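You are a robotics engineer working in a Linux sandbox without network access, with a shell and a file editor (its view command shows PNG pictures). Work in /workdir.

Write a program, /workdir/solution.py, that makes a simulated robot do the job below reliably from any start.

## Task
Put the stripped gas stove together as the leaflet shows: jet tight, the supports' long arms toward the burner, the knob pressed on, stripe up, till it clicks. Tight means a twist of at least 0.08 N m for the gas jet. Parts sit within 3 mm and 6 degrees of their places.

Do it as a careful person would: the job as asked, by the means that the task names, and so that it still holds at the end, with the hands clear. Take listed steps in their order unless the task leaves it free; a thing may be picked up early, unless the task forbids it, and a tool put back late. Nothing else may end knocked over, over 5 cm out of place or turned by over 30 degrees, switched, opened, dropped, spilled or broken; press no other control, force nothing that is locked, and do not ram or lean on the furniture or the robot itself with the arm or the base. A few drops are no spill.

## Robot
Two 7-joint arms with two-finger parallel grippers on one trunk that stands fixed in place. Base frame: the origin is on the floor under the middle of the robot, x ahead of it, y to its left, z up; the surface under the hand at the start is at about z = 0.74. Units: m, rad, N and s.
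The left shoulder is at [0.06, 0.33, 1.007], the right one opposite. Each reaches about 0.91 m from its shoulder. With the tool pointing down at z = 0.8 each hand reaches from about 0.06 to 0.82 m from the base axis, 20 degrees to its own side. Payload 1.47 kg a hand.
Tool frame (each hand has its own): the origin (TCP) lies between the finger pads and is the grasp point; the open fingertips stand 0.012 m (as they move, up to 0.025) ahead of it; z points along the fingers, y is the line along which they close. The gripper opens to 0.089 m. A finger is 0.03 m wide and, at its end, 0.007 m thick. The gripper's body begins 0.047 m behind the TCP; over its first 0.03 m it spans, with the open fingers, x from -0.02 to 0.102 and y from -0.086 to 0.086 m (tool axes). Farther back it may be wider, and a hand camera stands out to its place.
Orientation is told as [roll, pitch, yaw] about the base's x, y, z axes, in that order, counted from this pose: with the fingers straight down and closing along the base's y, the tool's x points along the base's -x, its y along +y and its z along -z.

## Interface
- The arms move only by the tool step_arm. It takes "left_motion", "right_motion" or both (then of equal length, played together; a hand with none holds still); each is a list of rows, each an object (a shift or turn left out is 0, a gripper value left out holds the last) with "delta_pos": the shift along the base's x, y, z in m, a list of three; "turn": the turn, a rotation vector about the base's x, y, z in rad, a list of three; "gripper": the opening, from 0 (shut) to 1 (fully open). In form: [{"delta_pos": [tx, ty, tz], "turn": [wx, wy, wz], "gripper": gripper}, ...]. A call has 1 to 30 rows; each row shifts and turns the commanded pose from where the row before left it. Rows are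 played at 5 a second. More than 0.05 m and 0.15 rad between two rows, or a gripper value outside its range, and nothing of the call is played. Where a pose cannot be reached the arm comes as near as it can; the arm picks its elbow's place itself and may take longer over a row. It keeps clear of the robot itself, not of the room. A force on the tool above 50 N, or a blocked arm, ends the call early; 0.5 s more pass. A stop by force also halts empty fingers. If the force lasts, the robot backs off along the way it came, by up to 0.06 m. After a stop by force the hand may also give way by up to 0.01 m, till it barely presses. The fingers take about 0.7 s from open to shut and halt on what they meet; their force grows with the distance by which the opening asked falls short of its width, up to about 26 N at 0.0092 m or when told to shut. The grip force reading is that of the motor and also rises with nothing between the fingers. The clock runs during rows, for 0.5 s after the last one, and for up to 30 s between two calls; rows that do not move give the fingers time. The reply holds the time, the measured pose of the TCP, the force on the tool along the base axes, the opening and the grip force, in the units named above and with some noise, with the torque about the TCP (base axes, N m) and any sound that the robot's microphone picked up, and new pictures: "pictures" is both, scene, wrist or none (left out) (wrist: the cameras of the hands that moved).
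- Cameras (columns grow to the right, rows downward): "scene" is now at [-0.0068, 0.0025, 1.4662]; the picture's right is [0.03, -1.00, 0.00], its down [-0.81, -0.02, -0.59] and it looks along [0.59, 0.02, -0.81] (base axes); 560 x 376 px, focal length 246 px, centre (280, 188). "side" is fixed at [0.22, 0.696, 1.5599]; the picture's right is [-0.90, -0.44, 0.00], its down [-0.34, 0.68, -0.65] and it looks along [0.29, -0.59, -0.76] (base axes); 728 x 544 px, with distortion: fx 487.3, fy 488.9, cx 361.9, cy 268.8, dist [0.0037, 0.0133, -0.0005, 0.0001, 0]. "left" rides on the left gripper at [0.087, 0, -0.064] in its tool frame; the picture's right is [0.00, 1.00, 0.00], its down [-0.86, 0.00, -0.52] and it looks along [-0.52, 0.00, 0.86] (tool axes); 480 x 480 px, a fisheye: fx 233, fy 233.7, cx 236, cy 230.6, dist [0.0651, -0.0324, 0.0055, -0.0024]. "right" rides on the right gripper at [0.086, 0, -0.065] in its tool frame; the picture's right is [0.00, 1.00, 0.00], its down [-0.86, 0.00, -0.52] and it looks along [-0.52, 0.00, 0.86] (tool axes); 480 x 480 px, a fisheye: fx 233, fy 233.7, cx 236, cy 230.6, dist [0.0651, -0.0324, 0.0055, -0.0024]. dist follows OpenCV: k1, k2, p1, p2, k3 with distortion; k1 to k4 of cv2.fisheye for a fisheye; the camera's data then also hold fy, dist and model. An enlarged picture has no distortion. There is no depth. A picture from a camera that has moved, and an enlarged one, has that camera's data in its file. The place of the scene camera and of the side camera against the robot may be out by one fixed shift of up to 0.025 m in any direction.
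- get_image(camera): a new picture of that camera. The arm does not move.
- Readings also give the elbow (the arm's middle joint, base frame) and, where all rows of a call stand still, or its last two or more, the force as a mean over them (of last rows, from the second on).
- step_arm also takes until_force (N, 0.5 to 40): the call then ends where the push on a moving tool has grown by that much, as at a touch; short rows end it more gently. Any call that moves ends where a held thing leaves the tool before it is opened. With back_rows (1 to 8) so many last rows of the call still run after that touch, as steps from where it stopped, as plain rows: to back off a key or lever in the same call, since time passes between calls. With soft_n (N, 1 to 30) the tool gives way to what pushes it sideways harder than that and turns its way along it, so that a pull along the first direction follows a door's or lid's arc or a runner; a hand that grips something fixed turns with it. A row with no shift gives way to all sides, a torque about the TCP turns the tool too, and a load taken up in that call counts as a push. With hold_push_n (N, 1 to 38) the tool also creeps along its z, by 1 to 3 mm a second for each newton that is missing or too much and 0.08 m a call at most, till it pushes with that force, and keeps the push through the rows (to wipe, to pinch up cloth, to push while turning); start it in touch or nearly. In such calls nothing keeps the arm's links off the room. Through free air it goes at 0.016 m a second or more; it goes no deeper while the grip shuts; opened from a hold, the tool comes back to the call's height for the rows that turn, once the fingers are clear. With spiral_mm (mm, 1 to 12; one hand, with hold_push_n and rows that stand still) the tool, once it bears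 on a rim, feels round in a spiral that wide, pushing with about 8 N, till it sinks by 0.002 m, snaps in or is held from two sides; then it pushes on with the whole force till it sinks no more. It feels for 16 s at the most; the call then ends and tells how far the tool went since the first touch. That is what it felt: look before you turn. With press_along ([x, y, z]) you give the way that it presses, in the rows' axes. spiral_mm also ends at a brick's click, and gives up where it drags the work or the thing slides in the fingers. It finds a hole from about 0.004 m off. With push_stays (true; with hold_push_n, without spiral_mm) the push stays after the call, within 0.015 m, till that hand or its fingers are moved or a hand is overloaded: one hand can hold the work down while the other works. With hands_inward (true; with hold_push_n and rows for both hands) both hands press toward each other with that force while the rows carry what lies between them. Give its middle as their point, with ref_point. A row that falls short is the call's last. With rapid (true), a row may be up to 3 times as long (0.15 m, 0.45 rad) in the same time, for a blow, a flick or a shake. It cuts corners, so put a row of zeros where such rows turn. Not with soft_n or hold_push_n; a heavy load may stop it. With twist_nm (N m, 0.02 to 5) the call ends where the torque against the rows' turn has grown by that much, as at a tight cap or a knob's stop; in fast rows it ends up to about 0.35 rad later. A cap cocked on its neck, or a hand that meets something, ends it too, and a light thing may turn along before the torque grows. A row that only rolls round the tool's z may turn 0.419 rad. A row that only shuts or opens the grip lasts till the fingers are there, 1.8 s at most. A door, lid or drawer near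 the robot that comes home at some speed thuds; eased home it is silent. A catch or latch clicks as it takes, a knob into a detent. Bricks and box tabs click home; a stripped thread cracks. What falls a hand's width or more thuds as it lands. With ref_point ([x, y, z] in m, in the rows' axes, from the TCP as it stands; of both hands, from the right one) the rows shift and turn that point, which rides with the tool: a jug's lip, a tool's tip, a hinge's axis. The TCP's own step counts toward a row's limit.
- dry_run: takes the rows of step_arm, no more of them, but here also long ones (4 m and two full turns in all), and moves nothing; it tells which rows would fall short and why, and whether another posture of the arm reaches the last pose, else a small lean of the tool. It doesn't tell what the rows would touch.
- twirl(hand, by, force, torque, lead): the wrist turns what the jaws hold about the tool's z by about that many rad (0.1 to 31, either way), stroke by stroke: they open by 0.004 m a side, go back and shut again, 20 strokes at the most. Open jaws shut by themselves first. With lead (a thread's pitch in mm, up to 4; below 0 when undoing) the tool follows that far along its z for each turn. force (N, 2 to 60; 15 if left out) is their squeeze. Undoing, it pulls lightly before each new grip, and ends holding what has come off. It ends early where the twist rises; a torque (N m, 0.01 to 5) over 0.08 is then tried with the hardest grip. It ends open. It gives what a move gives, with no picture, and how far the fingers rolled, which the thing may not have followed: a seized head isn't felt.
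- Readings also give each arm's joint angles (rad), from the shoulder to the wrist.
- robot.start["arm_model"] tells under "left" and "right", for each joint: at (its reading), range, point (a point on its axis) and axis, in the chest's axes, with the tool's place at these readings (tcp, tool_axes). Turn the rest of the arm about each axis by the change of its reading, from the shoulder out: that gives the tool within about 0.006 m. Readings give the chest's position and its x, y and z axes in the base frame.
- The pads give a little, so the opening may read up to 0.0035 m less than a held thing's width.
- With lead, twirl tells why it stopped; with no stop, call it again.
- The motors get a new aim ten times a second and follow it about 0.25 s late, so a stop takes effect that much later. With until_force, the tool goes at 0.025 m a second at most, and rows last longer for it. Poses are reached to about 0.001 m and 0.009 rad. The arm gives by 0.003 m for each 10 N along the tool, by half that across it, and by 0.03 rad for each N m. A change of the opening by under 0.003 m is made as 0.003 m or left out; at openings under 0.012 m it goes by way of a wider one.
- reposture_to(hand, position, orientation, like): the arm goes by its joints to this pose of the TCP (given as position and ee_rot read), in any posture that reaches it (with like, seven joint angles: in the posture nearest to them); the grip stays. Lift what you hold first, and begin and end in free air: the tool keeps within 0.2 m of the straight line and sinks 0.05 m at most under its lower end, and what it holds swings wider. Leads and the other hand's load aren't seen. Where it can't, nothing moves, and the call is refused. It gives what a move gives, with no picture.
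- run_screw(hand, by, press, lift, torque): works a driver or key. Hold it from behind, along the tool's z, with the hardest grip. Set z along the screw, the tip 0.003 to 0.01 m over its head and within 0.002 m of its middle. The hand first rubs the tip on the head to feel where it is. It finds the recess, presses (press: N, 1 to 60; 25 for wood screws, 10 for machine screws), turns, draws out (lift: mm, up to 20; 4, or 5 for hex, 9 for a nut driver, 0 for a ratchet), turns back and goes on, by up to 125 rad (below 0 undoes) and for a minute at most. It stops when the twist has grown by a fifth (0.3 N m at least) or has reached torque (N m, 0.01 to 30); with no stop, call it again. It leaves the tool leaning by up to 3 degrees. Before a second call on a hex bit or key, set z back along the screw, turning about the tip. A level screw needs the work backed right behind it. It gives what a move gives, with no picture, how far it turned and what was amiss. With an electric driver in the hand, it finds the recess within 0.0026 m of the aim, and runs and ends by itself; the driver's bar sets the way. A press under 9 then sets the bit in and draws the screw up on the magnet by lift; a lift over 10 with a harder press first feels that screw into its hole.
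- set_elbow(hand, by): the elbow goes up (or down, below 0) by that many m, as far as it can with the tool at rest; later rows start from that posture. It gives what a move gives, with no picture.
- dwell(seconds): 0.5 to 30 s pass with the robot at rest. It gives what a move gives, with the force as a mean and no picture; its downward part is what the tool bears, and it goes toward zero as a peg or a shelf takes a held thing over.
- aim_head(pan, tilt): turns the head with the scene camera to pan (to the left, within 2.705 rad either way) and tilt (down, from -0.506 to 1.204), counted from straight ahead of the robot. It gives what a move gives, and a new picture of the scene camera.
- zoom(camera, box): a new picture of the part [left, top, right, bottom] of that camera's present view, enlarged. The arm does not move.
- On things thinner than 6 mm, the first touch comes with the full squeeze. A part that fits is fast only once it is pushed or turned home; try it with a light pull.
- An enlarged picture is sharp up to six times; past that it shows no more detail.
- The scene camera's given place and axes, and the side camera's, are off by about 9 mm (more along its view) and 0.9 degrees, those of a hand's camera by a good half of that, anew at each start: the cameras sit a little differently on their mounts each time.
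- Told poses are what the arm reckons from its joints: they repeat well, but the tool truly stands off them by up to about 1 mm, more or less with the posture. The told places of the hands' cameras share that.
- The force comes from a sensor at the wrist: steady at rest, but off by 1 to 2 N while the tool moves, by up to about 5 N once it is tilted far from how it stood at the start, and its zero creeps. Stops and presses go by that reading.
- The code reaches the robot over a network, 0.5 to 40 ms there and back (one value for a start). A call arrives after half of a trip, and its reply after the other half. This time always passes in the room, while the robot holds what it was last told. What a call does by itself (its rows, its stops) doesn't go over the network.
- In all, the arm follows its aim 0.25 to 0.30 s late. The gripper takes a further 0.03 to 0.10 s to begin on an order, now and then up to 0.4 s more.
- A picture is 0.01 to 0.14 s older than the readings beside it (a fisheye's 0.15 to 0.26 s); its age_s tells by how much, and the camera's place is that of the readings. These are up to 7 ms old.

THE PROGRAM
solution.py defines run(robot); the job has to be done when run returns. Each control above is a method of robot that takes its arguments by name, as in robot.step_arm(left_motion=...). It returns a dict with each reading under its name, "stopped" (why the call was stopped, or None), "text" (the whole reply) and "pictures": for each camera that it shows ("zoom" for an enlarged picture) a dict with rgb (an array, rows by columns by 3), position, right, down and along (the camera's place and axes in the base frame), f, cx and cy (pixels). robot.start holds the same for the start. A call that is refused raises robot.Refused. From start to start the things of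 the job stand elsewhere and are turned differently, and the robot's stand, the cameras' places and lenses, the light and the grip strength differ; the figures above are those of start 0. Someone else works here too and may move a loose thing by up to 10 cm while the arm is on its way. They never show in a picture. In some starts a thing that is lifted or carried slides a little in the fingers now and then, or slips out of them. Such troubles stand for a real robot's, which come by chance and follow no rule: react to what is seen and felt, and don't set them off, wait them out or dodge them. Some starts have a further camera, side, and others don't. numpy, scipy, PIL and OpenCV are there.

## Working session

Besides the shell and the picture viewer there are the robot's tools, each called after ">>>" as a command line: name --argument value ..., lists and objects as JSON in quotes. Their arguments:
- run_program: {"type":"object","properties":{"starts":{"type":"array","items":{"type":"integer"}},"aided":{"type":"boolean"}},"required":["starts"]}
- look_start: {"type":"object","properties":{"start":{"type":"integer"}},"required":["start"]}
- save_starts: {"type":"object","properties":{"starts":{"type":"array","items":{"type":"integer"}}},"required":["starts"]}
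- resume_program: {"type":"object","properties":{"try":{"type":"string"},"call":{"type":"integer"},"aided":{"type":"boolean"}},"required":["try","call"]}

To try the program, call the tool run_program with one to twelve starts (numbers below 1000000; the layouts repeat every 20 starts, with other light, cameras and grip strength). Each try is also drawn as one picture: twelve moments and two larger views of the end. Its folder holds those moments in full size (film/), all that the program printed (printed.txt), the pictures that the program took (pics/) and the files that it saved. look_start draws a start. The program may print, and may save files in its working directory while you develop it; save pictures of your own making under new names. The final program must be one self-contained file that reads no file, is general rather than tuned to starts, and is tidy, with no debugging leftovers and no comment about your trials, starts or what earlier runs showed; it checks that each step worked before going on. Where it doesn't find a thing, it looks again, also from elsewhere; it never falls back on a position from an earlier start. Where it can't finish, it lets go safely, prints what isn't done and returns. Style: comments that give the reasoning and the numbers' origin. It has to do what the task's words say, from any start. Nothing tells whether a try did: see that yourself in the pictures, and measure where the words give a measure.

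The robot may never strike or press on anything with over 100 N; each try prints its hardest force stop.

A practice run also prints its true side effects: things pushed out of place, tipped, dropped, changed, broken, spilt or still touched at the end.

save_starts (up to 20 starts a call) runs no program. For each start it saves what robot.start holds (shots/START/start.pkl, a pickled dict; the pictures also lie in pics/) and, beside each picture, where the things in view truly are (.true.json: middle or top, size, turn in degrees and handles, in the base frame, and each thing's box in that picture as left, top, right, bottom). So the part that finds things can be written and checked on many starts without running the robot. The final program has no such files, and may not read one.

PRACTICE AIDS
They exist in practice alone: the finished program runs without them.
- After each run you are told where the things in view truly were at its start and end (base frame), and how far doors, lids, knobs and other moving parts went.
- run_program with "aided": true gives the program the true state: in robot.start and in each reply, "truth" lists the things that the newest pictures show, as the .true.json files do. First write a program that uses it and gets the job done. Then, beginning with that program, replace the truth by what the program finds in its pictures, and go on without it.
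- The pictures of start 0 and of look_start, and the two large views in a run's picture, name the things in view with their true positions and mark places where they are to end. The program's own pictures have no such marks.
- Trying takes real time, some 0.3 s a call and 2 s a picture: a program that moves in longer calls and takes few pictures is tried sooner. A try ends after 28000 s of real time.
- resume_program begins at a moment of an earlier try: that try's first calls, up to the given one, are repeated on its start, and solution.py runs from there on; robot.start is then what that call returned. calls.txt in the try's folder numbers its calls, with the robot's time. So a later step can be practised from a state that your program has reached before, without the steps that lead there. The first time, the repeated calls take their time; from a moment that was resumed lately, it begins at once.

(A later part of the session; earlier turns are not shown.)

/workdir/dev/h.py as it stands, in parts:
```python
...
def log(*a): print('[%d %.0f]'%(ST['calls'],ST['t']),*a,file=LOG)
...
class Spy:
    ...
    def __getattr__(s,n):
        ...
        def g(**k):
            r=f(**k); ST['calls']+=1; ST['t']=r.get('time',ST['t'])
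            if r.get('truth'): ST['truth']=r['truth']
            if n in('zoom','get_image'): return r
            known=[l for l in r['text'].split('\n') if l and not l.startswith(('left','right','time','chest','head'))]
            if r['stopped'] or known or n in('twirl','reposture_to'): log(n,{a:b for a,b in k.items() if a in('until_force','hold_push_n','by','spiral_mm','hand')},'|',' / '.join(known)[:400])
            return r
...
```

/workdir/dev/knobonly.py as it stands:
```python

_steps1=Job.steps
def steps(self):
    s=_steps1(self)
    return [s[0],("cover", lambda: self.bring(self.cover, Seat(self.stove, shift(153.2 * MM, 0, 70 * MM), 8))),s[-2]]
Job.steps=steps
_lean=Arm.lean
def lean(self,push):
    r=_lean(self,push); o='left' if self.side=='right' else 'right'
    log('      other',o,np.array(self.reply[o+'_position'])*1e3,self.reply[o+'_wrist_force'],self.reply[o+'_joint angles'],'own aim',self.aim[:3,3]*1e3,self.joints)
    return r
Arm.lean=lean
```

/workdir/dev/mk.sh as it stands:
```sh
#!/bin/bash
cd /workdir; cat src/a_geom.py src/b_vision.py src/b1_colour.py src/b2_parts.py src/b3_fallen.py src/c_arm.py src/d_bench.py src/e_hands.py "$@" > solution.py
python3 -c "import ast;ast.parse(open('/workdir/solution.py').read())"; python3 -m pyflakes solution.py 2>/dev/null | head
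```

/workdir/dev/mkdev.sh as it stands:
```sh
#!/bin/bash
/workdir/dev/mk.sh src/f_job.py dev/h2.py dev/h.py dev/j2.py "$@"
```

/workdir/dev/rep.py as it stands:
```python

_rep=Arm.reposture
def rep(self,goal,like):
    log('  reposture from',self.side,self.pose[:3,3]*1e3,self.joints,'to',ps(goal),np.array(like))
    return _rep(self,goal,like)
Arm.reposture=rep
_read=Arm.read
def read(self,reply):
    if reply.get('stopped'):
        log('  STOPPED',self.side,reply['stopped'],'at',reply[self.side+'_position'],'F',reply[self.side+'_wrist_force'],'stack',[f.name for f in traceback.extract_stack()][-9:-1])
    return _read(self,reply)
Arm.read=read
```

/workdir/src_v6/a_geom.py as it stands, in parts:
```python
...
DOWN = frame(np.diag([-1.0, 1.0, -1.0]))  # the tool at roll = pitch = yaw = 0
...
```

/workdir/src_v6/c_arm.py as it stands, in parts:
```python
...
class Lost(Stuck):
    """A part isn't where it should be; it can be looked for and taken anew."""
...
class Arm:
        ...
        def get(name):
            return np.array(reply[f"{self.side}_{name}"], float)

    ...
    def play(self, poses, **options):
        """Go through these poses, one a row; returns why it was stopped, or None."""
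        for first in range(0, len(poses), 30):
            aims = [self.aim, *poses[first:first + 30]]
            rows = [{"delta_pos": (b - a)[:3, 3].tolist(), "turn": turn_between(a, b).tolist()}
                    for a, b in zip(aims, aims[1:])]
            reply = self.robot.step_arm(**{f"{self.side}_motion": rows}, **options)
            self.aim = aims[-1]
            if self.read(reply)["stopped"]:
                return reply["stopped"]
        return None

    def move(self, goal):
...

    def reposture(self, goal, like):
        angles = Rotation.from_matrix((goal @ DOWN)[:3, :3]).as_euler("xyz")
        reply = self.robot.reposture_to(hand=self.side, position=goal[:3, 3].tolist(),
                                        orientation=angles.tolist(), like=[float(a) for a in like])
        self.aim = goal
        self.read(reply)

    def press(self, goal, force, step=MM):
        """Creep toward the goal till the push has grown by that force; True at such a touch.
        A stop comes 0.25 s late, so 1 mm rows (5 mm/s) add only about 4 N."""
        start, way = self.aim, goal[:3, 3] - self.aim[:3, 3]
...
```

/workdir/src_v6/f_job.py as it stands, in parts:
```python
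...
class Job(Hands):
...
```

```bash
cd /workdir; export OMP_NUM_THREADS=1; cat > dev/yawfix.py <<'EOF'

_pokes=pokes
def pokes(spots):
    poses,leans=_pokes(spots)
    want=Rotation.from_rotvec(np.radians([-127.3,127.3,0]))
    err=(Rotation.from_matrix(poses[:,:3,:3])*want.inv()).magnitude()
    return poses,leans+np.where(err<0.05,0,1000)
_steady=Job.steady
def steady(self,arm):
    _steady(self,arm)
    # release and press again a few times, to see what a release does
    for k in range(3):
        log('release',k)
        any(arm.lean(np.zeros(3)) < 4 for _ in range(2))
        any(arm.lean(-31 * Z) < 4 for _ in range(8))
        arm.read(self.robot.dwell(seconds=8)); log('after dwell',arm.force)
Job.steady=steady
EOF
dev/mkdev.sh dev/rep.py dev/knobonly.py dev/yawfix.py
```

```text
(no output)
```

>>> run_program --starts '[307]' --aided true

```text
start 307: the program ran to its end; ended at 313 s after 270 calls; force stops 0; side effects: none; picture: runs/038_start307/film.png
truly, at the start (base frame, m): stripped gas stove middle [0.481, 0.19, 0.779], turned -90.0 degrees; spark igniter middle [0.334, 0.415, 0.78], turned -90.0 degrees; drip pan middle [0.527, 0.496, 0.754], turned -88.0 degrees; burner cup middle [0.354, -0.287, 0.766], turned 6.0 degrees; burner crown middle [0.334, 0.55, 0.756], turned -90.0 degrees; burner cap middle [0.454, -0.229, 0.748], turned -163.0 degrees; canister bay cover middle [0.699, -0.061, 0.753], turned -90.0 degrees; pan support middle [0.533, -0.192, 0.775], turned -86.0 degrees; pan support middle [0.573, -0.189, 0.775], turned -86.0 degrees; pan support middle [0.613, -0.186, 0.775], turned -86.0 degrees; pan support middle [0.653, -0.183, 0.775], turned -86.0 degrees; gas jet middle [0.334, 0.465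, 0.757], turned -90.0 degrees; gas knob middle [0.347, -0.158, 0.768], turned -108.0 degrees; knob rest middle [0.352, -0.16, 0.746], turned -108.0 degrees; support rack middle [0.594, -0.195, 0.751], turned -86.0 degrees; heat cover middle [0.542, -0.45, 0.751], turned -90.0 degrees
truly, at the end (base frame, m): stripped gas stove middle [0.481, 0.19, 0.779], turned -90.0 degrees; spark igniter middle [0.334, 0.415, 0.78], turned -90.0 degrees; drip pan middle [0.527, 0.496, 0.754], turned -88.0 degrees; burner cup middle [0.354, -0.287, 0.766], turned 6.0 degrees; burner crown middle [0.334, 0.55, 0.756], turned -90.0 degrees; burner cap middle [0.454, -0.229, 0.748], turned -163.0 degrees; canister bay cover middle [0.487, 0.059, 0.823], turned -90.0 degrees; pan support middle [0.533, -0.192, 0.775], turned -86.0 degrees; pan support middle [0.573, -0.189, 0.775], turned -86.0 degrees; pan support middle [0.613, -0.186, 0.775], turned -86.0 degrees; pan support middle [0.653, -0.183, 0.775], turned -86.0 degrees; gas jet middle [0.334, 0.465, 0.757], turned -90.0 degrees; gas knob middle [0.339, 0.064, 0.781], turned -90.0 degrees; burner parts board middle [0.334, 0.49, 0.753], turned -90.0 degrees; upper baking plate middle [0.37, -0.607, 0.766], turned -90.0 degrees; heat cover middle [0.542, -0.45, 0.751], turned -90.0 degrees
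The stove is together.
```

```bash
cd /workdir; cp sol_v6_clean.py solution.py; grep -n "lean\|other\|STOPPED\|heard\|release\|after dw" runs/038_start307/log.txt | cut -c1-200 | grep -v "other" | tail -70
```

```text
69:[113 122]   STOPPED right stopped in row 4 (right hand): the force on the tool changed by as much as was asked; the commanded pose now lies on the row's line, as far along as the tool got at [0.483
94:[153 166]   STOPPED right stopped in row 28 (right hand): the force on the tool changed by as much as was asked; the commanded pose now lies on the row's line, as far along as the tool got at [0.31
97:[154 169]   STOPPED right stopped in row 12 (right hand): the force on the tool changed by as much as was asked; the commanded pose now lies on the row's line, as far along as the tool got at [0.31
105:[160 181]   STOPPED left stopped in row 8 (left hand): the force on the tool changed by as much as was asked; the commanded pose now lies on the row's line, as far along as the tool got at [0.5877
107:[162 183]   lean left [ -0.  -0. -30.] [588.2  58.4 844.5] F [-5.9  3.3 13.9]
109:[164 185]   lean left [ -0.  -0. -30.] [588.1  58.4 844.4] F [-4.5  2.4 18.1]
111:[166 187]   lean left [ -0.  -0. -30.] [588.   58.4 844.4] F [-5.   2.5 23. ]
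113:[168 189]   lean left [ -0.  -0. -30.] [587.9  58.4 844.3] F [-3.9  1.8 25. ]
115:[170 190]   lean left [ -0.  -0. -30.] [587.8  58.4 844.3] F [-2.5  0.9 26.7]
117:[172 192]   lean left [ -0.  -0. -30.] [587.7  58.4 844.3] F [-1.3  1.  27.5]
119:[172 192] release 0
120:[174 194]   lean left [0. 0. 0.] [586.6  59.5 844.6] F [ 3.2 -1.  15.8]
122:[176 196]   lean left [0. 0. 0.] [585.8  59.7 844.7] F [ 3.3 -1.9  9.6]
124:[178 198]   lean left [ -0.  -0. -31.] [585.9  59.7 844.6] F [-2.7  1.4 19.5]
126:[180 200]   lean left [ -0.  -0. -31.] [585.9  59.6 844.6] F [-3.6  2.7 23.7]
128:[182 201]   lean left [ -0.  -0. -31.] [585.9  59.6 844.5] F [-5.1  2.4 27.7]
130:[184 203]   lean left [ -0.  -0. -31.] [585.8  59.6 844.5] F [-1.3  1.  27.5]
132:[185 212] after dwell [-1.1  0.8 27.9]
133:[185 212] release 1
134:[187 214]   lean left [0. 0. 0.] [585.   59.8 844.8] F [ 5.1 -2.5 15.1]
136:[189 215]   lean left [0. 0. 0.] [584.8  60.  844.8] F [ 4.2 -1.7  9. ]
138:[191 217]   lean left [ -0.  -0. -31.] [584.8  60.  844.7] F [-3.7  2.5 21. ]
140:[193 219]   lean left [ -0.  -0. -31.] [584.8  59.9 844.6] F [-3.4  2.2 24.7]
142:[195 221]   lean left [ -0.  -0. -31.] [584.7  60.  844.6] F [-3.3  1.2 25.8]
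144:[197 223]   lean left [ -0.  -0. -31.] [584.6  60.  844.6] F [-2.   0.4 27.8]
146:[198 231] after dwell [-2.   0.2 28.1]
147:[198 231] release 2
148:[200 233]   lean left [0. 0. 0.] [584.5  60.1 844.8] F [ 6.7 -3.3 14.7]
150:[202 235]   lean left [0. 0. 0.] [584.2  60.5 844.6] F [ 4.  -1.3 10.6]
152:[204 237]   lean left [ -0.  -0. -31.] [584.3  60.4 844.5] F [-3.6  2.6 21.3]
154:[206 238]   lean left [ -0.  -0. -31.] [584.3  60.4 844.4] F [-4.3  2.4 24. ]
156:[208 240]   lean left [ -0.  -0. -31.] [584.1  60.4 844.4] F [-1.1  0.9 25.3]
158:[210 242]   lean left [ -0.  -0. -31.] [584.1  60.4 844.4] F [-1.6  0.4 28. ]
160:[211 251] after dwell [-1.7  0.3 28.3]
161:[213 252]   lean right [10.    0.08  0.  ] [317.7  63.4 798.2] F [-3.2 -0.2  0.1]
163:[215 254]   lean right [14.    0.12  0.  ] [317.8  63.4 798.3] F [-7.8 -1.6  2.6]
165:[217 256]   lean right [18.    0.15  0.  ] [318.1  63.2 798.3] F [-12.2   0.    1.8]
167:[219 258]   lean right [22.    0.19  0.  ] [318.7  62.9 798.2] F [-17.   -2.1   4.1]
169:[220 259] step_arm {} | heard: snap
170:[221 260]   lean right [25.    0.21  0.01] [319.6  62.9 798.8] F [-17.7   0.2   1. ]
172:[223 262]   lean right [-4.   -0.03 -0.  ] [319.6  62.9 798.8] F [-7.1  2.4 -3.5]
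174:[225 264]   lean right [-4.   -0.03 -0.  ] [319.5  62.8 798.8] F [-2.8  2.4 -3.2]
176:[227 265]   lean right [-4.   -0.03 -0.  ] [319.5  62.9 798.8] F [-1.4  0.6 -3.6]
178:[229 267]   lean right [-4.   -0.03 -0.  ] [319.4  62.9 798.7] F [ 1.4 -1.8 -0.3]
180:[231 269]   lean right [-4.   -0.03 -0.  ] [319.3  63.  798.7] F [ 1.5 -1.9 -0.2]
182:[233 271]   lean right [-4.   -0.03 -0.  ] [319.3  62.9 798.7] F [ 2.8  0.1 -1.3]
184:[235 273]   lean right [0. 0. 0.] [319.2  62.9 798.6] F [ 3.2  0.5 -1.6]
186:[237 274]   lean right [0. 0. 0.] [319.2  62.9 798.6] F [ 2.7  0.1 -0.2]
188:[239 276]   lean right [0. 0. 0.] [319.2  62.9 798.6] F [ 0.5 -1.6  2.8]
190:[241 278]   lean right [0. 0. 0.] [319.3  62.8 798.7] F [1.  2.8 0.8]
192:[243 280]   lean left [0. 0. 0.] [584.3  60.6 844.6] F [ 5.3 -3.  15.2]
194:[245 282]   lean left [0. 0. 0.] [583.9  60.9 844.6] F [ 4.7 -2.9 10.4]
196:[247 284]   lean left [0. 0. 0.] [583.8  61.  844.7] F [ 2.  -1.3  7.6]
198:[249 285]   lean left [0. 0. 0.] [583.3  61.2 844.9] F [ 2.6 -0.8  3.9]
200:[251 287]   lean left [0. 0. 0.] [583.1  61.5 844.9] F [-0.1 -0.2  3.9]
```

```bash
cd /workdir; export OMP_NUM_THREADS=1; python3 - <<'EOF'
import re
p='src/c_arm.py'; s=open(p).read()
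s=s.replace('''            reply = self.robot.step_arm(**{f"{self.side}_motion": rows}, **options)
            self.aim = aims[-1]
''','''            try:
                reply = self.robot.step_arm(**{f"{self.side}_motion": rows}, **options)
            except self.robot.Refused as refusal:
                raise Lost(f"a move of the {self.side} arm was refused ({refusal})") from None
            self.aim = aims[-1]
''')
s=s.replace('''    def reposture(self, goal, like):
        angles = Rotation.from_matrix((goal @ DOWN)[:3, :3]).as_euler("xyz")
        reply = self.robot.reposture_to(hand=self.side, position=goal[:3, 3].tolist(),
                                        orientation=angles.tolist(), like=[float(a) for a in like])
        self.aim = goal
        self.read(reply)
''','''    def reposture(self, goal, like):
        """Go to the goal by the joints, into that posture. Close to its own body the robot
        may refuse that; the arm then stays as it is, and rows take it on from there."""
        angles = Rotation.from_matrix((goal @ DOWN)[:3, :3]).as_euler("xyz")
        with contextlib.suppress(self.robot.Refused):
            reply = self.robot.reposture_to(hand=self.side, position=goal[:3, 3].tolist(),
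                                            orientation=angles.tolist(), like=[float(a) for a in like])
            self.aim = goal
            self.read(reply)
''')
open(p,'w').write(s)
EOF
cat > dev/leanlog.py <<'EOF'

_lean=Arm.lean
def lean(self,push):
    r=_lean(self,push); o='left' if self.side=='right' else 'right'
    log('      other',o,np.array(self.reply[o+'_position'])*1e3,self.reply[o+'_wrist_force'],self.reply[o+'_joint angles'],'own aim',self.aim[:3,3]*1e3,self.joints)
    return r
Arm.lean=lean
EOF
python3 - <<'EOF'
p='/workdir/dev/h2.py'; s=open(p).read()
s=s.replace("            r=f(**k); ST['calls']+=1;","            try: r=f(**k)\n            except s.Refused as e: log('REFUSED',n,e); raise\n            ST['calls']+=1;")
open(p,'w').write(s)
EOF
grep -n "REFUSED" dev/h2.py; dev/mkdev.sh dev/rep.py dev/leanlog.py
```

```text
(no output)
```

>>> run_program --starts '[307,327,310,313,335]' --aided true

```text
start 307: the program ran to its end; ended at 1150 s after 792 calls; force stops 0; side effects: none; picture: runs/039_start307/film.png
truly, at the start (base frame, m): stripped gas stove middle [0.481, 0.19, 0.779], turned -90.0 degrees; spark igniter middle [0.334, 0.415, 0.78], turned -90.0 degrees; drip pan middle [0.527, 0.496, 0.754], turned -88.0 degrees; burner cup middle [0.354, -0.287, 0.766], turned 6.0 degrees; burner crown middle [0.334, 0.55, 0.756], turned -90.0 degrees; burner cap middle [0.454, -0.229, 0.748], turned -163.0 degrees; canister bay cover middle [0.699, -0.061, 0.753], turned -90.0 degrees; pan support middle [0.533, -0.192, 0.775], turned -86.0 degrees; pan support middle [0.573, -0.189, 0.775], turned -86.0 degrees; pan support middle [0.613, -0.186, 0.775], turned -86.0 degrees; pan support middle [0.653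, -0.183, 0.775], turned -86.0 degrees; gas jet middle [0.334, 0.465, 0.757], turned -90.0 degrees; gas knob middle [0.347, -0.158, 0.768], turned -108.0 degrees; knob rest middle [0.352, -0.16, 0.746], turned -108.0 degrees; support rack middle [0.594, -0.195, 0.751], turned -86.0 degrees; heat cover middle [0.542, -0.45, 0.751], turned -90.0 degrees
truly, at the end (base frame, m): stripped gas stove middle [0.479, 0.19, 0.779], turned -90.0 degrees; spark igniter middle [0.484, 0.17, 0.794], turned -135.0 degrees; drip pan middle [0.485, 0.212, 0.807], turned -90.0 degrees; burner cup middle [0.485, 0.211, 0.795], turned 51.0 degrees; burner crown middle [0.485, 0.211, 0.823], turned -141.0 degrees; burner cap middle [0.486, 0.21, 0.833], turned -127.0 degrees; canister bay cover middle [0.483, 0.059, 0.823], turned 90.0 degrees; pan support middle [0.425, 0.271, 0.823], turned 135.0 degrees; pan support middle [0.544, 0.271, 0.823], turned 45.0 degrees; pan support middle [0.425, 0.153, 0.823], turned -135.0 degrees; pan support middle [0.544, 0.153, 0.823], turned -45.0 degrees; gas jet middle [0.485, 0.211, 0.779], turned -83.0 degrees; gas knob middle [0.336, 0.065, 0.781], turned -90.0 degrees; burner parts board middle [0.334, 0.49, 0.753], turned -90.0 degrees; upper baking plate middle [0.37, -0.607, 0.766], turned -90.0 degrees; heat cover middle [0.542, -0.45, 0.751], turned -90.0 degrees
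Looking again: the cover slipped from the fingers.
The stove is together.

start 327: the program ran to its end; ended at 913 s after 642 calls; force stops 0; side effects: none; picture: runs/039_start327/film.png
truly, at the start (base frame, m): stripped gas stove middle [0.481, 0.19, 0.779], turned -90.0 degrees; spark igniter middle [0.334, 0.415, 0.78], turned -90.0 degrees; drip pan middle [0.527, 0.496, 0.754], turned -88.0 degrees; burner cup middle [0.354, -0.287, 0.766], turned 6.0 degrees; burner crown middle [0.334, 0.55, 0.756], turned -90.0 degrees; burner cap middle [0.454, -0.229, 0.748], turned -163.0 degrees; canister bay cover middle [0.699, -0.061, 0.753], turned -90.0 degrees; pan support middle [0.533, -0.192, 0.775], turned -86.0 degrees; pan support middle [0.573, -0.189, 0.775], turned -86.0 degrees; pan support middle [0.613, -0.186, 0.775], turned -86.0 degrees; pan support middle [0.653, -0.183, 0.775], turned -86.0 degrees; gas jet middle [0.334, 0.465, 0.757], turned -90.0 degrees; gas knob middle [0.347, -0.158, 0.768], turned -108.0 degrees; knob rest middle [0.352, -0.16, 0.746], turned -108.0 degrees; support rack middle [0.594, -0.195, 0.751], turned -86.0 degrees; leaflet middle [0.777, 0.236, 0.873], turned -94.0 degrees
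truly, at the end (base frame, m): stripped gas stove middle [0.479, 0.191, 0.779], turned -90.0 degrees; spark igniter middle [0.485, 0.17, 0.794], turned -119.0 degrees; drip pan middle [0.486, 0.212, 0.807], turned -90.0 degrees; burner cup middle [0.486, 0.211, 0.795], turned 50.0 degrees; burner crown middle [0.486, 0.211, 0.823], turned -152.0 degrees; burner cap middle [0.487, 0.211, 0.833], turned -129.0 degrees; canister bay cover middle [0.485, 0.059, 0.823], turned -90.0 degrees; pan support middle [0.427, 0.271, 0.823], turned 135.0 degrees; pan support middle [0.546, 0.271, 0.823], turned 45.0 degrees; pan support middle [0.427, 0.153, 0.823], turned -135.0 degrees; pan support middle [0.546, 0.153, 0.823], turned -45.0 degrees; gas jet middle [0.485, 0.212, 0.779], turned 139.0 degrees; gas knob middle [0.337, 0.065, 0.781], turned -90.0 degrees; burner parts board middle [0.334, 0.49, 0.753], turned -90.0 degrees; upper baking plate middle [0.37, -0.607, 0.766], turned -90.0 degrees; heat cover middle [0.542, -0.45, 0.751], turned -90.0 degrees
The stove is together.

start 310: the program ran to its end; ended at 1051 s after 700 calls; force stops 0; side effects: none; picture: runs/039_start310/film.png
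truly, at the start (base frame, m): stripped gas stove middle [0.581, 0.09, 0.779], turned -90.0 degrees; spark igniter middle [0.414, 0.346, 0.78], turned -96.0 degrees; drip pan middle [0.687, 0.422, 0.754], turned -85.0 degrees; burner cup middle [0.843, -0.314, 0.766], turned 171.0 degrees; burner crown middle [0.428, 0.48, 0.756], turned -96.0 degrees; burner cap middle [0.501, -0.371, 0.748], turned -145.0 degrees; canister bay cover middle [0.592, -0.145, 0.753], turned -90.0 degrees; pan support middle [0.489, -0.239, 0.775], turned -90.0 degrees; pan support middle [0.529, -0.238, 0.775], turned -90.0 degrees; pan support middle [0.569, -0.238, 0.775], turned -90.0 degrees; pan support middle [0.609, -0.238, 0.775], turned -90.0 degrees; gas jet middle [0.419, 0.395, 0.757], turned -96.0 degrees; gas knob middle [0.402, -0.158, 0.768], turned -83.0 degrees; knob rest middle [0.408, -0.157, 0.746], turned -83.0 degrees; support rack middle [0.55, -0.245, 0.751], turned -90.0 degrees; burner parts board middle [0.422, 0.42, 0.753], turned -96.0 degrees
truly, at the end (base frame, m): stripped gas stove middle [0.581, 0.09, 0.779], turned -90.0 degrees; spark igniter middle [0.587, 0.07, 0.794], turned -141.0 degrees; drip pan middle [0.587, 0.111, 0.807], turned -90.0 degrees; burner cup middle [0.587, 0.111, 0.795], turned -113.0 degrees; burner crown middle [0.588, 0.111, 0.823], turned -124.0 degrees; burner cap middle [0.588, 0.111, 0.833], turned -107.0 degrees; canister bay cover middle [0.586, -0.041, 0.823], turned -90.0 degrees; pan support middle [0.646, 0.171, 0.823], turned 45.0 degrees; pan support middle [0.528, 0.171, 0.823], turned 135.0 degrees; pan support middle [0.528, 0.052, 0.823], turned -135.0 degrees; pan support middle [0.646, 0.052,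 0.823], turned -45.0 degrees; gas knob middle [0.439, -0.036, 0.781], turned -90.0 degrees; burner parts board middle [0.422, 0.42, 0.753], turned -96.0 degrees; upper baking plate middle [0.47, -0.707, 0.766], turned -90.0 degrees
Looking again: the fingers met something on their way to the cup.
The stove is together.

start 313: the program ran to its end; ended at 1025 s after 674 calls; force stops 0; side effects: none; picture: runs/039_start313/film.png
truly, at the start (base frame, m): stripped gas stove middle [0.531, 0.24, 0.779], turned -90.0 degrees; spark igniter middle [0.382, 0.465, 0.78], turned -90.0 degrees; drip pan middle [0.601, 0.57, 0.754], turned -108.0 degrees; burner cup middle [0.775, -0.024, 0.766], turned 81.0 degrees; burner crown middle [0.382, 0.6, 0.756], turned -90.0 degrees; burner cap middle [0.341, 0.15, 0.748], turned 111.0 degrees; canister bay cover middle [0.564, -0.005, 0.753], turned -86.0 degrees; pan support middle [0.47, -0.142, 0.775], turned -86.0 degrees; pan support middle [0.51, -0.139, 0.775], turned -86.0 degrees; pan support middle [0.55, -0.137, 0.775], turned -86.0 degrees; pan support middle [0.59, -0.134, 0.775], turned -86.0 degrees; gas jet middle [0.382, 0.515, 0.757], turned -90.0 degrees; gas knob middle [0.371, -0.03, 0.768], turned -82.0 degrees; support rack middle [0.531, -0.145, 0.751], turned -86.0 degrees; knob rest middle [0.376, -0.029, 0.746], turned -82.0 degrees; heat cover middle [0.592, -0.4, 0.751], turned -90.0 degrees
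truly, at the end (base frame, m): stripped gas stove middle [0.53, 0.239, 0.779], turned -90.0 degrees; spark igniter middle [0.536, 0.219, 0.794], turned -105.0 degrees; drip pan middle [0.537, 0.26, 0.807], turned -90.0 degrees; burner cup middle [0.537, 0.26, 0.795], turned 127.0 degrees; burner crown middle [0.537, 0.26, 0.823], turned -136.0 degrees; burner cap middle [0.536, 0.261, 0.833], turned -140.0 degrees; canister bay cover middle [0.535, 0.108, 0.823], turned -90.0 degrees; pan support middle [0.478, 0.32, 0.823], turned 135.0 degrees; pan support middle [0.596, 0.319, 0.823], turned 45.0 degrees; pan support middle [0.596, 0.201, 0.823], turned -45.0 degrees; pan support middle [0.477, 0.202, 0.823], turned -135.0 degrees; gas jet middle [0.536, 0.26, 0.779], turned -88.0 degrees; gas knob middle [0.388, 0.113, 0.781], turned -90.0 degrees; burner parts board middle [0.382, 0.54, 0.753], turned -90.0 degrees; upper baking plate middle [0.42, -0.557, 0.766], turned -90.0 degrees; heat cover middle [0.592, -0.4, 0.751], turned -90.0 degrees
Looking again: the drip pan isn't as it was.
The stove is together.

start 335: the program ran to its end; ended at 1023 s after 685 calls; force stops 0; side effects: none; picture: runs/039_start335/film.png
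truly, at the start (base frame, m): stripped gas stove middle [0.431, 0.19, 0.779], turned -90.0 degrees; spark igniter middle [0.285, 0.447, 0.78], turned -87.0 degrees; drip pan middle [0.472, 0.508, 0.754], turned -172.0 degrees; burner cup middle [0.351, -0.326, 0.766], turned -20.0 degrees; burner crown middle [0.277, 0.582, 0.756], turned -87.0 degrees; burner cap middle [0.265, -0.203, 0.748], turned 81.0 degrees; canister bay cover middle [0.5, -0.036, 0.753], turned -87.0 degrees; pan support middle [0.506, -0.181, 0.775], turned -93.0 degrees; pan support middle [0.545, -0.183, 0.775], turned -93.0 degrees; pan support middle [0.585, -0.186, 0.775], turned -93.0 degrees; pan support middle [0.625, -0.188, 0.775], turned -93.0 degrees; gas jet middle [0.282, 0.497, 0.757], turned -87.0 degrees; gas knob middle [0.351, -0.183, 0.768], turned -79.0 degrees; leaflet middle [0.754, 0.173, 0.873], turned -91.0 degrees; knob rest middle [0.356, -0.182, 0.746], turned -79.0 degrees; support rack middle [0.565, -0.191, 0.751], turned -93.0 degrees
truly, at the end (base frame, m): stripped gas stove middle [0.431, 0.19, 0.779], turned -90.0 degrees; spark igniter middle [0.437, 0.17, 0.794], turned -132.0 degrees; drip pan middle [0.437, 0.211, 0.807], turned -90.0 degrees; burner cup middle [0.437, 0.211, 0.795], turned 37.0 degrees; burner crown middle [0.438, 0.211, 0.823], turned -148.0 degrees; burner cap middle [0.438, 0.211, 0.833], turned 106.0 degrees; canister bay cover middle [0.436, 0.059, 0.823], turned -90.0 degrees; pan support middle [0.378, 0.27, 0.823], turned 133.0 degrees; pan support middle [0.497, 0.27, 0.823], turned 45.0 degrees; pan support middle [0.378, 0.152, 0.823], turned -135.0 degrees; pan support middle [0.496, 0.152, 0.823], turned -45.0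 degrees; gas jet middle [0.437, 0.211, 0.779], turned -105.0 degrees; gas knob middle [0.288, 0.064, 0.781], turned -90.0 degrees; burner parts board middle [0.281, 0.522, 0.753], turned -87.0 degrees; upper baking plate middle [0.32, -0.607, 0.766], turned -90.0 degrees; heat cover middle [0.492, -0.45, 0.751], turned -90.0 degrees
The stove is together.
```

```bash
cd /workdir; cp sol_v6_clean.py solution.py; grep -l "passed its limit" runs/039_*/log.txt; grep -H "REFUSED\|TROUBLE" runs/039_*/log.txt | cut -c1-250
```

```text
runs/039_start307/log.txt:[513 781] !!! TROUBLE Lost('the cover slipped from the fingers') [('left', array([ 299.8,  499.9, 1079.9]), 0.018), ('right', array([694.9, -61.8, 803.7]), 0.004)]
runs/039_start310/log.txt:[223 397] !!! TROUBLE Lost('the fingers met something on their way to the cup') [('left', array([ 300.1,  499.7, 1080.3]), 0.0629), ('right', array([ 836.5, -315. ,  804.7]), 0.0681)]
runs/039_start313/log.txt:[166 306] !!! TROUBLE Lost("the drip pan isn't as it was") [('left', array([602. , 568.8, 836.3]), 0.0637), ('right', array([ 300.2, -450.1, 1080.4]), 0.0888)]
```

```bash
cd /workdir; grep -n "lean\|other" runs/039_start307/log.txt | cut -c1-230 | sed -n '9,16p;40,50p'; echo; grep -n -B14 "TROUBLE" runs/039_start310/log.txt | cut -c1-330; echo; grep -n -B10 -A32 "TROUBLE" runs/039_start313/log.txt | grep -v "reposture\|     now" | cut -c1-230
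```

```text
451:[653 1002]   lean left [ -0.  -0. -30.] [585.   57.4 844.6] F [-2.6  1.6 25.9]
452:[653 1002]       other right [313.8  64.1 798.9] [-0.3, 0.7, -0.4] [0.902, 0.265, 0.096, 2.244, -0.045, 0.628, 1.033] own aim [579.04  60.39 824.26] [ 0.46  0.52  0.02  1.7  -0.02  0.9  -1.08]
453:[655 1004]   lean left [ -0.  -0. -30.] [584.9  57.4 844.6] F [-0.5  0.4 26.2]
454:[655 1004]       other right [313.8  64.1 798.9] [-0.4, 0.8, -0.2] [0.902, 0.265, 0.096, 2.244, -0.045, 0.628, 1.033] own aim [578.26  60.87 823.03] [ 0.46  0.52  0.02  1.71 -0.02  0.89 -1.08]
455:[657 1006]   lean right [10.   -0.02  0.  ] [314.4  64.  798.7] F [-3.6  0.4  0.5]
456:[657 1006]       other left [584.9  57.4 844.6] [-0.2, 0.7, 26.5] [0.463, 0.518, 0.021, 1.707, -0.019, 0.892, -1.079] own aim [316.97  63.95 799.31] [ 0.9   0.27  0.1   2.24 -0.04  0.63  1.03]
457:[659 1008]   lean right [14.   -0.02  0.  ] [314.5  64.3 798.4] F [-7.4 -0.4  1.7]
458:[659 1008]       other left [584.9  57.4 844.6] [0.0, 0.6, 26.2] [0.463, 0.518, 0.021, 1.707, -0.019, 0.892, -1.079] own aim [320.09  64.06 799.46] [ 0.9   0.27  0.1   2.24 -0.04  0.64  1.02]
483:[683 1030]       other left [585.   57.3 844.6] [0.0, 0.6, 26.7] [0.463, 0.518, 0.021, 1.705, -0.019, 0.892, -1.079] own aim [316.16  63.23 798.86] [ 0.9   0.27  0.1   2.24 -0.05  0.63  1.03]
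484:[685 1032]   lean right [0. 0. 0.] [315.8  63.8 798.8] F [-3.3 -1.   1.2]
485:[685 1032]       other left [585.   57.3 844.6] [0.2, 0.6, 26.4] [0.463, 0.518, 0.021, 1.705, -0.019, 0.892, -1.08] own aim [316.73  64.01 798.77] [ 0.9   0.27  0.1   2.24 -0.04  0.63  1.03]
486:[687 1034]   lean left [0. 0. 0.] [584.8  57.6 844.9] F [ 4.6 -2.1 15.3]
487:[687 1034]       other right [315.8  63.9 798.8] [-4.0, -0.7, 1.7] [0.897, 0.271, 0.098, 2.238, -0.045, 0.635, 1.03] own aim [578.26  60.96 830.83] [ 0.46  0.52  0.02  1.71 -0.02  0.9  -1.08]
488:[689 1036]   lean left [0. 0. 0.] [583.8  57.8 844.6] F [ 3.4 -1.1  9.9]
489:[689 1036]       other right [315.8  63.9 798.8] [-4.2, -0.7, 1.7] [0.897, 0.271, 0.098, 2.238, -0.045, 0.635, 1.03] own aim [579.64  60.33 835.42] [ 0.46  0.52  0.02  1.7  -0.02  0.91 -1.08]
490:[691 1038]   lean left [0. 0. 0.] [583.3  58.1 844.7] F [ 2.6 -1.4  7.7]
491:[691 1038]       other right [315.8  63.9 798.8] [-4.1, -0.7, 1.7] [0.897, 0.271, 0.098, 2.238, -0.045, 0.635, 1.03] own aim [580.66  60.   838.39] [ 0.46  0.52  0.02  1.7  -0.02  0.91 -1.08]
492:[693 1039]   lean left [0. 0. 0.] [582.9  58.5 844.9] F [ 2.2 -1.   4.6]
493:[693 1039]       other right [315.8  63.9 798.8] [-4.2, -0.7, 1.8] [0.897, 0.271, 0.098, 2.238, -0.045, 0.635, 1.03] own aim [581.44  59.58 840.7 ] [ 0.46  0.52  0.02  1.7  -0.02  0.92 -1.08]

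135-[206 378] reposture_to {'hand': 'right'} | 
136-[208 380] travel right [584.7 104.1 889.3] q [ 0.61  0.6   0.04  1.52  0.28  0.76 -0.85] err 0.3
137-[210 380]  fit 033_PAN 0.84 (586.9 110.3 793.7 | -0.1 -0.0 -90.0) d [-0.29  0.29  0.69] T [0.587, 0.111, 0.807] y-90.0 t0 z0.793
138-[211 381]   grip 68.0 -> 68.1 F [-0.5  0.1 -0.2]
139-[214 388] travel right [ 811.6 -369.4  864. ] q [ 0.15  0.89 -0.34  1.17  0.39  0.78 -0.25] err 0.1
140-[216 389]   reposture from right [ 811.1 -315.   863.6] [ 0.26  0.9  -0.38  1.18  0.39  0.78 -0.17] to (811.4 -314.4 864.0 | -177.2 -0.3 -31.2) [ 0.02  0.86 -0.    1.19 -0.01  0.74  0.03]
141-[217 390] reposture_to {'hand': 'right'} | 
142-[219 392] travel right [ 811.2 -314.4  864.2] q [ 0.03  0.86 -0.01  1.19 -0.    0.74  0.02] err 0.3
143-[220 392]  fit 034_CUP 0.48 (842.6 -314.4 740.0 | 0.0 0.0 -2.9) d [-0.17 -0.04  0.1 ] T [0.878, -0.351, 0.766] y168.0 t0 z0.74
144-[220 392]  fit 035_CUP 0.25 (842.1 -313.8 738.6 | 0.0 -0.0 -1.8) d [-0.18  0.02  0.16] T [0.878, -0.351, 0.766] y168.0 t0 z0.74
145-[220 392]  fit 036_CUP 0.48 (842.8 -314.8 741.4 | 0.0 0.0 2.1) d [ 0.03  0.01 -0.02] T [0.878, -0.351, 0.766] y168.0 t0 z0.74
146-[222 396] step_arm {'until_force': 6} | stopped in row 10 (right hand): the force on the tool changed by as much as was asked; the commanded pose now lies on the row's line, as far along as the tool got
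147-[222 396]   STOPPED right stopped in row 10 (right hand): the force on the tool changed by as much as was asked; the commanded pose now lies on the row's line, as far along as the tool got at [0.8366, -0.3148, 0.8047] F [-0.5, 0.6, 2.6] stack ['<genexpr>', 'att', 'attempt', 'take', 'reach_for', 'g', 'press', 'play']
148-[222 396]   press True (6, 0.004) short [ 1.4  -0.78  6.41] F [-0.5  0.6  2.6]
149:[223 397] !!! TROUBLE Lost('the fingers met something on their way to the cup') [('left', array([ 300.1,  499.7, 1080.3]), 0.0629), ('right', array([ 836.5, -315. ,  804.7]), 0.0681)]

102-[150 291] ===== drip pan
103-[150 291]   vantage stove [0. 0. 0.]
104-[153 296] travel left [535.8 259.3 876.1] q [ 0.18  0.15 -0.03  2.14  0.    0.85 -1.16] err 0.6
105-[155 296]  fit 025_STOVE 0.79 (536.6 259.6 740.7 | -0.0 0.0 -90.1) d [ 0.16 -0.16  0.29] T [0.53, 0.239, 0.779] y-90.0 t0 z0.74
106-[156 298]   grip 63.2 -> 63.7 F [ 0.6 -0.4  0.3]
107-[159 303] travel left [656.9 566.3 836.6] q [-0.28  0.72 -0.13  1.39  0.1   1.04 -2.05] err 0.2
108-[164 306] travel left [602.  568.8 836.3] q [-0.3   0.55 -0.14  1.67  0.09  0.92 -2.09] err 0.3
109-[166 306]  fit 026_PAN 0.09 (594.9 571.5 740.1 | 0.0 -0.0 -110.3) d [ 0.13 -0.12  0.11] T [0.684, 0.601, 0.754] y-108.0 t0 z0.74
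110-[166 306]  fit 027_PAN 0.08 (596.1 571.9 738.6 | 0.0 -0.0 -108.9) d [0.02 0.31 0.15] T [0.684, 0.601, 0.754] y-108.0 t0 z0.74
111-[166 306]  fit 028_PAN 0.08 (595.5 570.4 741.5 | 0.0 -0.0 -110.0) d [0.05 0.77 0.01] T [0.684, 0.601, 0.754] y-108.0 t0 z0.74
112:[166 306] !!! TROUBLE Lost("the drip pan isn't as it was") [('left', array([602. , 568.8, 836.3]), 0.0637), ('right', array([ 300.2, -450.1, 1080.4]), 0.0888)]
128-[174 317] travel left [ 436.7  260.  1080.2] q [ 0.   -0.73  0.19  2.52  0.05  0.83  0.15] err 0.5
129-[176 317]  fit 029_STOVE 0.92 (537.0 259.2 740.3 | -0.1 0.0 -90.0) d [-0.25 -0.07 -0.4 ] T [0.53, 0.239, 0.779] y-90.0 t0 z0.74
132-[180 324] travel left [ 441.7  650.  1080.5] q [-0.8  -0.21 -0.04  2.09  0.46  0.95 -1.05] err 0.5
133-[184 328] travel left [ 442.1  439.2 1079.6] q [-0.67 -0.68  0.24  2.47  0.47  0.9  -0.65] err 0.5
134-[188 332] travel left [ 581.7  568.9 1079.9] q [-0.73 -0.02  0.22  1.92  0.34  0.81 -0.69] err 0.2
135-[189 332]  examine 030_PAN 1.53 (685.4 600.8 739.7 | 0.0 -0.2 -108.4) 18s [([0.684, 0.601, 0.754], 0)]
136-[189 332] found drip pan (685.4 600.8 739.7 | 0.0 -0.2 -108.4) 0.7086899416757119
137-[189 332] ===== drip pan
138-[189 332]   vantage stove [0. 0. 0.]
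141-[193 358] travel left [537.  259.3 875.8] q [ 0.12  0.15  0.03  2.13 -0.01  0.86 -0.9 ] err 0.2
142-[195 358]  fit 031_STOVE 0.90 (536.3 259.8 740.2 | -0.1 0.0 -90.0) d [-0.04 -0.06 -0.05] T [0.53, 0.239, 0.779] y-90.0 t0 z0.74
143-[196 359]   grip 63.2 -> 63.7 F [ 0.7 -0.4  0.5]
144-[199 365] travel left [630.8 590.4 836.4] q [-0.35  0.67 -0.11  1.48  0.09  0.99 -1.84] err 0.8
```

```bash
cd /workdir; tail -72 runs/033_start307/calls.txt | awk '{printf "%s %s %.1f; ", $1,$4,$2-p; p=$2}'; echo; echo; tail -72 runs/035_start307/calls.txt | awk '{printf "%s %s %.1f; ", $1,$4,$2-p; p=$2}'
```

```text
564 step_arm 827.0; 565 step_arm 1.6; 566 step_arm 1.4; 567 step_arm 5.0; 568 reposture_to 1.6; 569 step_arm 0.9; 570 dwell 1.1; 571 step_arm 2.1; 572 step_arm 0.8; 573 dwell 1.0; 574 step_arm 0.8; 575 dwell 1.0; 576 step_arm 0.8; 577 dwell 1.0; 578 step_arm 0.8; 579 dwell 1.1; 580 step_arm 0.8; 581 dwell 1.0; 582 step_arm 0.8; 583 dwell 1.0; 584 step_arm 0.8; 585 dwell 1.1; 586 step_arm 0.7; 587 dwell 1.1; 588 step_arm 0.8; 589 dwell 1.0; 590 step_arm 0.8; 591 dwell 1.0; 592 step_arm 0.8; 593 dwell 1.1; 594 step_arm 0.7; 595 dwell 1.1; 596 step_arm 0.8; 597 dwell 1.0; 598 step_arm 0.8; 599 dwell 1.0; 600 step_arm 0.8; 601 dwell 1.1; 602 step_arm 0.8; 603 dwell 1.0; 604 step_arm 0.8; 605 dwell 1.0; 606 step_arm 0.8; 607 dwell 1.0; 608 step_arm 0.8; 609 dwell 1.1; 610 step_arm 0.8; 611 dwell 1.0; 612 step_arm 1.6; 613 dwell 1.0; 614 step_arm 0.8; 615 dwell 1.0; 616 step_arm 1.1; 617 dwell 1.0; 618 step_arm 1.2; 619 step_arm 1.8; 620 step_arm 1.2; 621 dwell 1.0; 622 dwell 1.1; 623 step_arm 1.0; 624 step_arm 1.2; 625 dwell 1.0; 626 step_arm 1.0; 627 step_arm 1.2; 628 step_arm 4.8; 629 reposture_to 1.5; 630 step_arm 0.8; 631 dwell 1.0; 632 step_arm 4.6; 633 reposture_to 1.8;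 634 step_arm 0.8; 635 dwell 1.0; 

730 zoom 1098.3; 731 step_arm 0.9; 732 dwell 1.0; 733 step_arm 6.6; 734 step_arm 1.6; 735 step_arm 1.3; 736 step_arm 5.0; 737 reposture_to 1.5; 738 step_arm 1.0; 739 dwell 1.1; 740 step_arm 1.8; 741 step_arm 0.8; 742 dwell 1.1; 743 step_arm 0.8; 744 dwell 1.0; 745 step_arm 0.8; 746 dwell 1.0; 747 step_arm 0.8; 748 dwell 1.0; 749 step_arm 0.8; 750 dwell 1.1; 751 step_arm 0.7; 752 dwell 1.1; 753 step_arm 0.8; 754 dwell 1.0; 755 step_arm 0.8; 756 dwell 1.1; 757 step_arm 0.7; 758 dwell 1.1; 759 step_arm 0.8; 760 dwell 1.0; 761 step_arm 0.8; 762 dwell 1.0; 763 step_arm 0.8; 764 dwell 1.1; 765 step_arm 0.7; 766 dwell 1.1; 767 step_arm 0.8; 768 dwell 1.0; 769 step_arm 0.8; 770 dwell 1.0; 771 step_arm 0.8; 772 dwell 1.1; 773 step_arm 0.8; 774 dwell 1.0; 775 step_arm 0.8; 776 dwell 1.0; 777 step_arm 1.6; 778 dwell 1.1; 779 step_arm 0.8; 780 dwell 1.0; 781 step_arm 1.1; 782 dwell 1.0; 783 step_arm 1.2; 784 step_arm 1.8; 785 step_arm 1.2; 786 dwell 1.0; 787 dwell 1.1; 788 step_arm 0.9; 789 step_arm 1.2; 790 dwell 1.1; 791 step_arm 5.0; 792 reposture_to 1.5; 793 step_arm 0.8; 794 dwell 1.0; 795 step_arm 5.1; 796 reposture_to 1.8; 797 step_arm 0.8; 798 dwell 1.0; 799 get_image 0.1; 800 get_image 0.0; 801 get_image 0.0; 
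```

```bash
cd /workdir; cat > solution.py <<'EOF'
def show(r):
    print(r['time'], 'L', r['left_position'], r['left_wrist_force'], r['left_joint angles'], 'R', r['right_position'], r['right_wrist_force'], r.get('stopped'))
def run(robot):
    show(robot.start)
    show(robot.dwell(seconds=0.5))
    show(robot.step_arm(left_motion=[{"delta_pos":[0,0,0.008]}]))
    show(robot.dwell(seconds=0.5))
    for i in range(4):
        show(robot.step_arm(left_motion=[{"delta_pos":[0,0,0.002]}]*2))
EOF
```

```text
(no output)
```

>>> resume_program --try "033_start307" --call 615 --aided true

```text
start 307: the program ran to its end; ended at 888 s after 7 calls; force stops 1, the hardest at 50 N; side effects: ws knob is still touched; picture: runs/040_start307/film.png
truly, at the start (base frame, m): stripped gas stove middle [0.481, 0.19, 0.779], turned -90.0 degrees; spark igniter middle [0.334, 0.415, 0.78], turned -90.0 degrees; drip pan middle [0.527, 0.496, 0.754], turned -88.0 degrees; burner cup middle [0.354, -0.287, 0.766], turned 6.0 degrees; burner crown middle [0.334, 0.55, 0.756], turned -90.0 degrees; burner cap middle [0.454, -0.229, 0.748], turned -163.0 degrees; canister bay cover middle [0.699, -0.061, 0.753], turned -90.0 degrees; pan support middle [0.533, -0.192, 0.775], turned -86.0 degrees; pan support middle [0.573, -0.189, 0.775], turned -86.0 degrees; pan support middle [0.613, -0.186, 0.775], turned -86.0 degrees; pan support middle [0.653, -0.183, 0.775], turned -86.0 degrees; gas jet middle [0.334, 0.465, 0.757], turned -90.0 degrees; gas knob middle [0.347, -0.158, 0.768], turned -108.0 degrees; knob rest middle [0.352, -0.16, 0.746], turned -108.0 degrees; support rack middle [0.594, -0.195, 0.751], turned -86.0 degrees; heat cover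 middle [0.542, -0.45, 0.751], turned -90.0 degrees
truly, at the end (base frame, m): stripped gas stove middle [0.48, 0.19, 0.779], turned -90.0 degrees; spark igniter middle [0.485, 0.17, 0.794], turned -119.0 degrees; drip pan middle [0.485, 0.211, 0.807], turned -90.0 degrees; burner cup middle [0.486, 0.211, 0.795], turned 51.0 degrees; burner crown middle [0.485, 0.211, 0.823], turned -134.0 degrees; burner cap middle [0.486, 0.211, 0.833], turned -119.0 degrees; canister bay cover middle [0.485, 0.059, 0.823], turned -90.0 degrees; pan support middle [0.425, 0.271, 0.823], turned 135.0 degrees; pan support middle [0.545, 0.271, 0.823], turned 45.0 degrees; pan support middle [0.426, 0.152, 0.823], turned -135.0 degrees; pan support middle [0.546, 0.152, 0.823], turned -45.0 degrees; gas jet middle [0.486, 0.211, 0.779], turned -92.0 degrees; gas knob middle [0.337, 0.064, 0.781], turned -90.0 degrees; knob rest middle [0.352, -0.16, 0.746], turned -108.0 degrees; leaflet middle [0.777, 0.236, 0.873], turned -94.0 degrees; support rack middle [0.594, -0.195, 0.751], turned -86.0 degrees
881.6 L [0.5854, 0.0575, 0.8445] [-1.1, 0.9, 29.2] [0.456, 0.52, 0.03, 1.703, -0.028, 0.895, -0.808] R [0.3175, 0.0638, 0.7993] [-2.4, 0.3, -0.6] None
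882.7 L [0.5854, 0.0575, 0.8445] [-0.9, 0.8, 29.1] [0.456, 0.52, 0.03, 1.703, -0.028, 0.895, -0.808] R [0.3175, 0.0638, 0.7993] [-2.7, 0.2, -0.5] None
883.5 L [0.5854, 0.0575, 0.8447] [5.0, -2.2, 16.6] [0.454, 0.518, 0.031, 1.703, -0.028, 0.895, -0.81] R [0.3175, 0.0638, 0.7993] [-3.2, 0.0, -0.3] None
884.5 L [0.5853, 0.0576, 0.8447] [5.0, -2.0, 16.7] [0.454, 0.518, 0.031, 1.703, -0.028, 0.895, -0.812] R [0.3175, 0.0638, 0.7993] [-3.2, 0.1, -0.4] None
885.5 L [0.5849, 0.0577, 0.8451] [-0.3, 0.4, 0.7] [0.454, 0.52, 0.031, 1.698, -0.03, 0.908, -0.808] R [0.3174, 0.0638, 0.7993] [-1.6, 0.8, -0.6] stopped in row 2 (left hand): the force on the tool passed its limit at 50 N (the readings are from after the stop); the commanded pose is now the measured one
886.5 L [0.5848, 0.0581, 0.8485] [0.2, 0.6, -0.2] [0.454, 0.515, 0.031, 1.696, -0.03, 0.915, -0.808] R [0.3174, 0.0638, 0.7993] [-0.6, 1.0, -0.6] None
887.4 L [0.5846, 0.0578, 0.8523] [0.3, 0.1, 0.1] [0.454, 0.51, 0.033, 1.693, -0.03, 0.922, -0.808] R [0.3174, 0.0638, 0.7994] [-0.5, 1.0, -0.2] None
888.4 L [0.5851, 0.0579, 0.8572] [0.2, 0.0, -0.1] [0.452, 0.503, 0.033, 1.688, -0.03, 0.932, -0.81] R [0.3174, 0.0638, 0.7993] [-0.3, 1.1, -0.2] None
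```

```bash
cd /workdir; cp solution.py dev/probe.py; cp sol_v6_clean.py solution.py
```

```text
(no output)
```

```bash
cd /workdir; cat > solution.py <<'EOF'
def show(r):
    print(r['time'], 'L', r['left_position'], r['left_wrist_force'], r['left_joint angles'], (r.get('stopped') or '')[:60])
def run(robot):
    for i in range(24):
        r=robot.step_arm(left_motion=[{"delta_pos":[0,0,0.001]}]); show(r)
        if r['stopped']: print(r['text']); break
EOF
```

```text
(no output)
```

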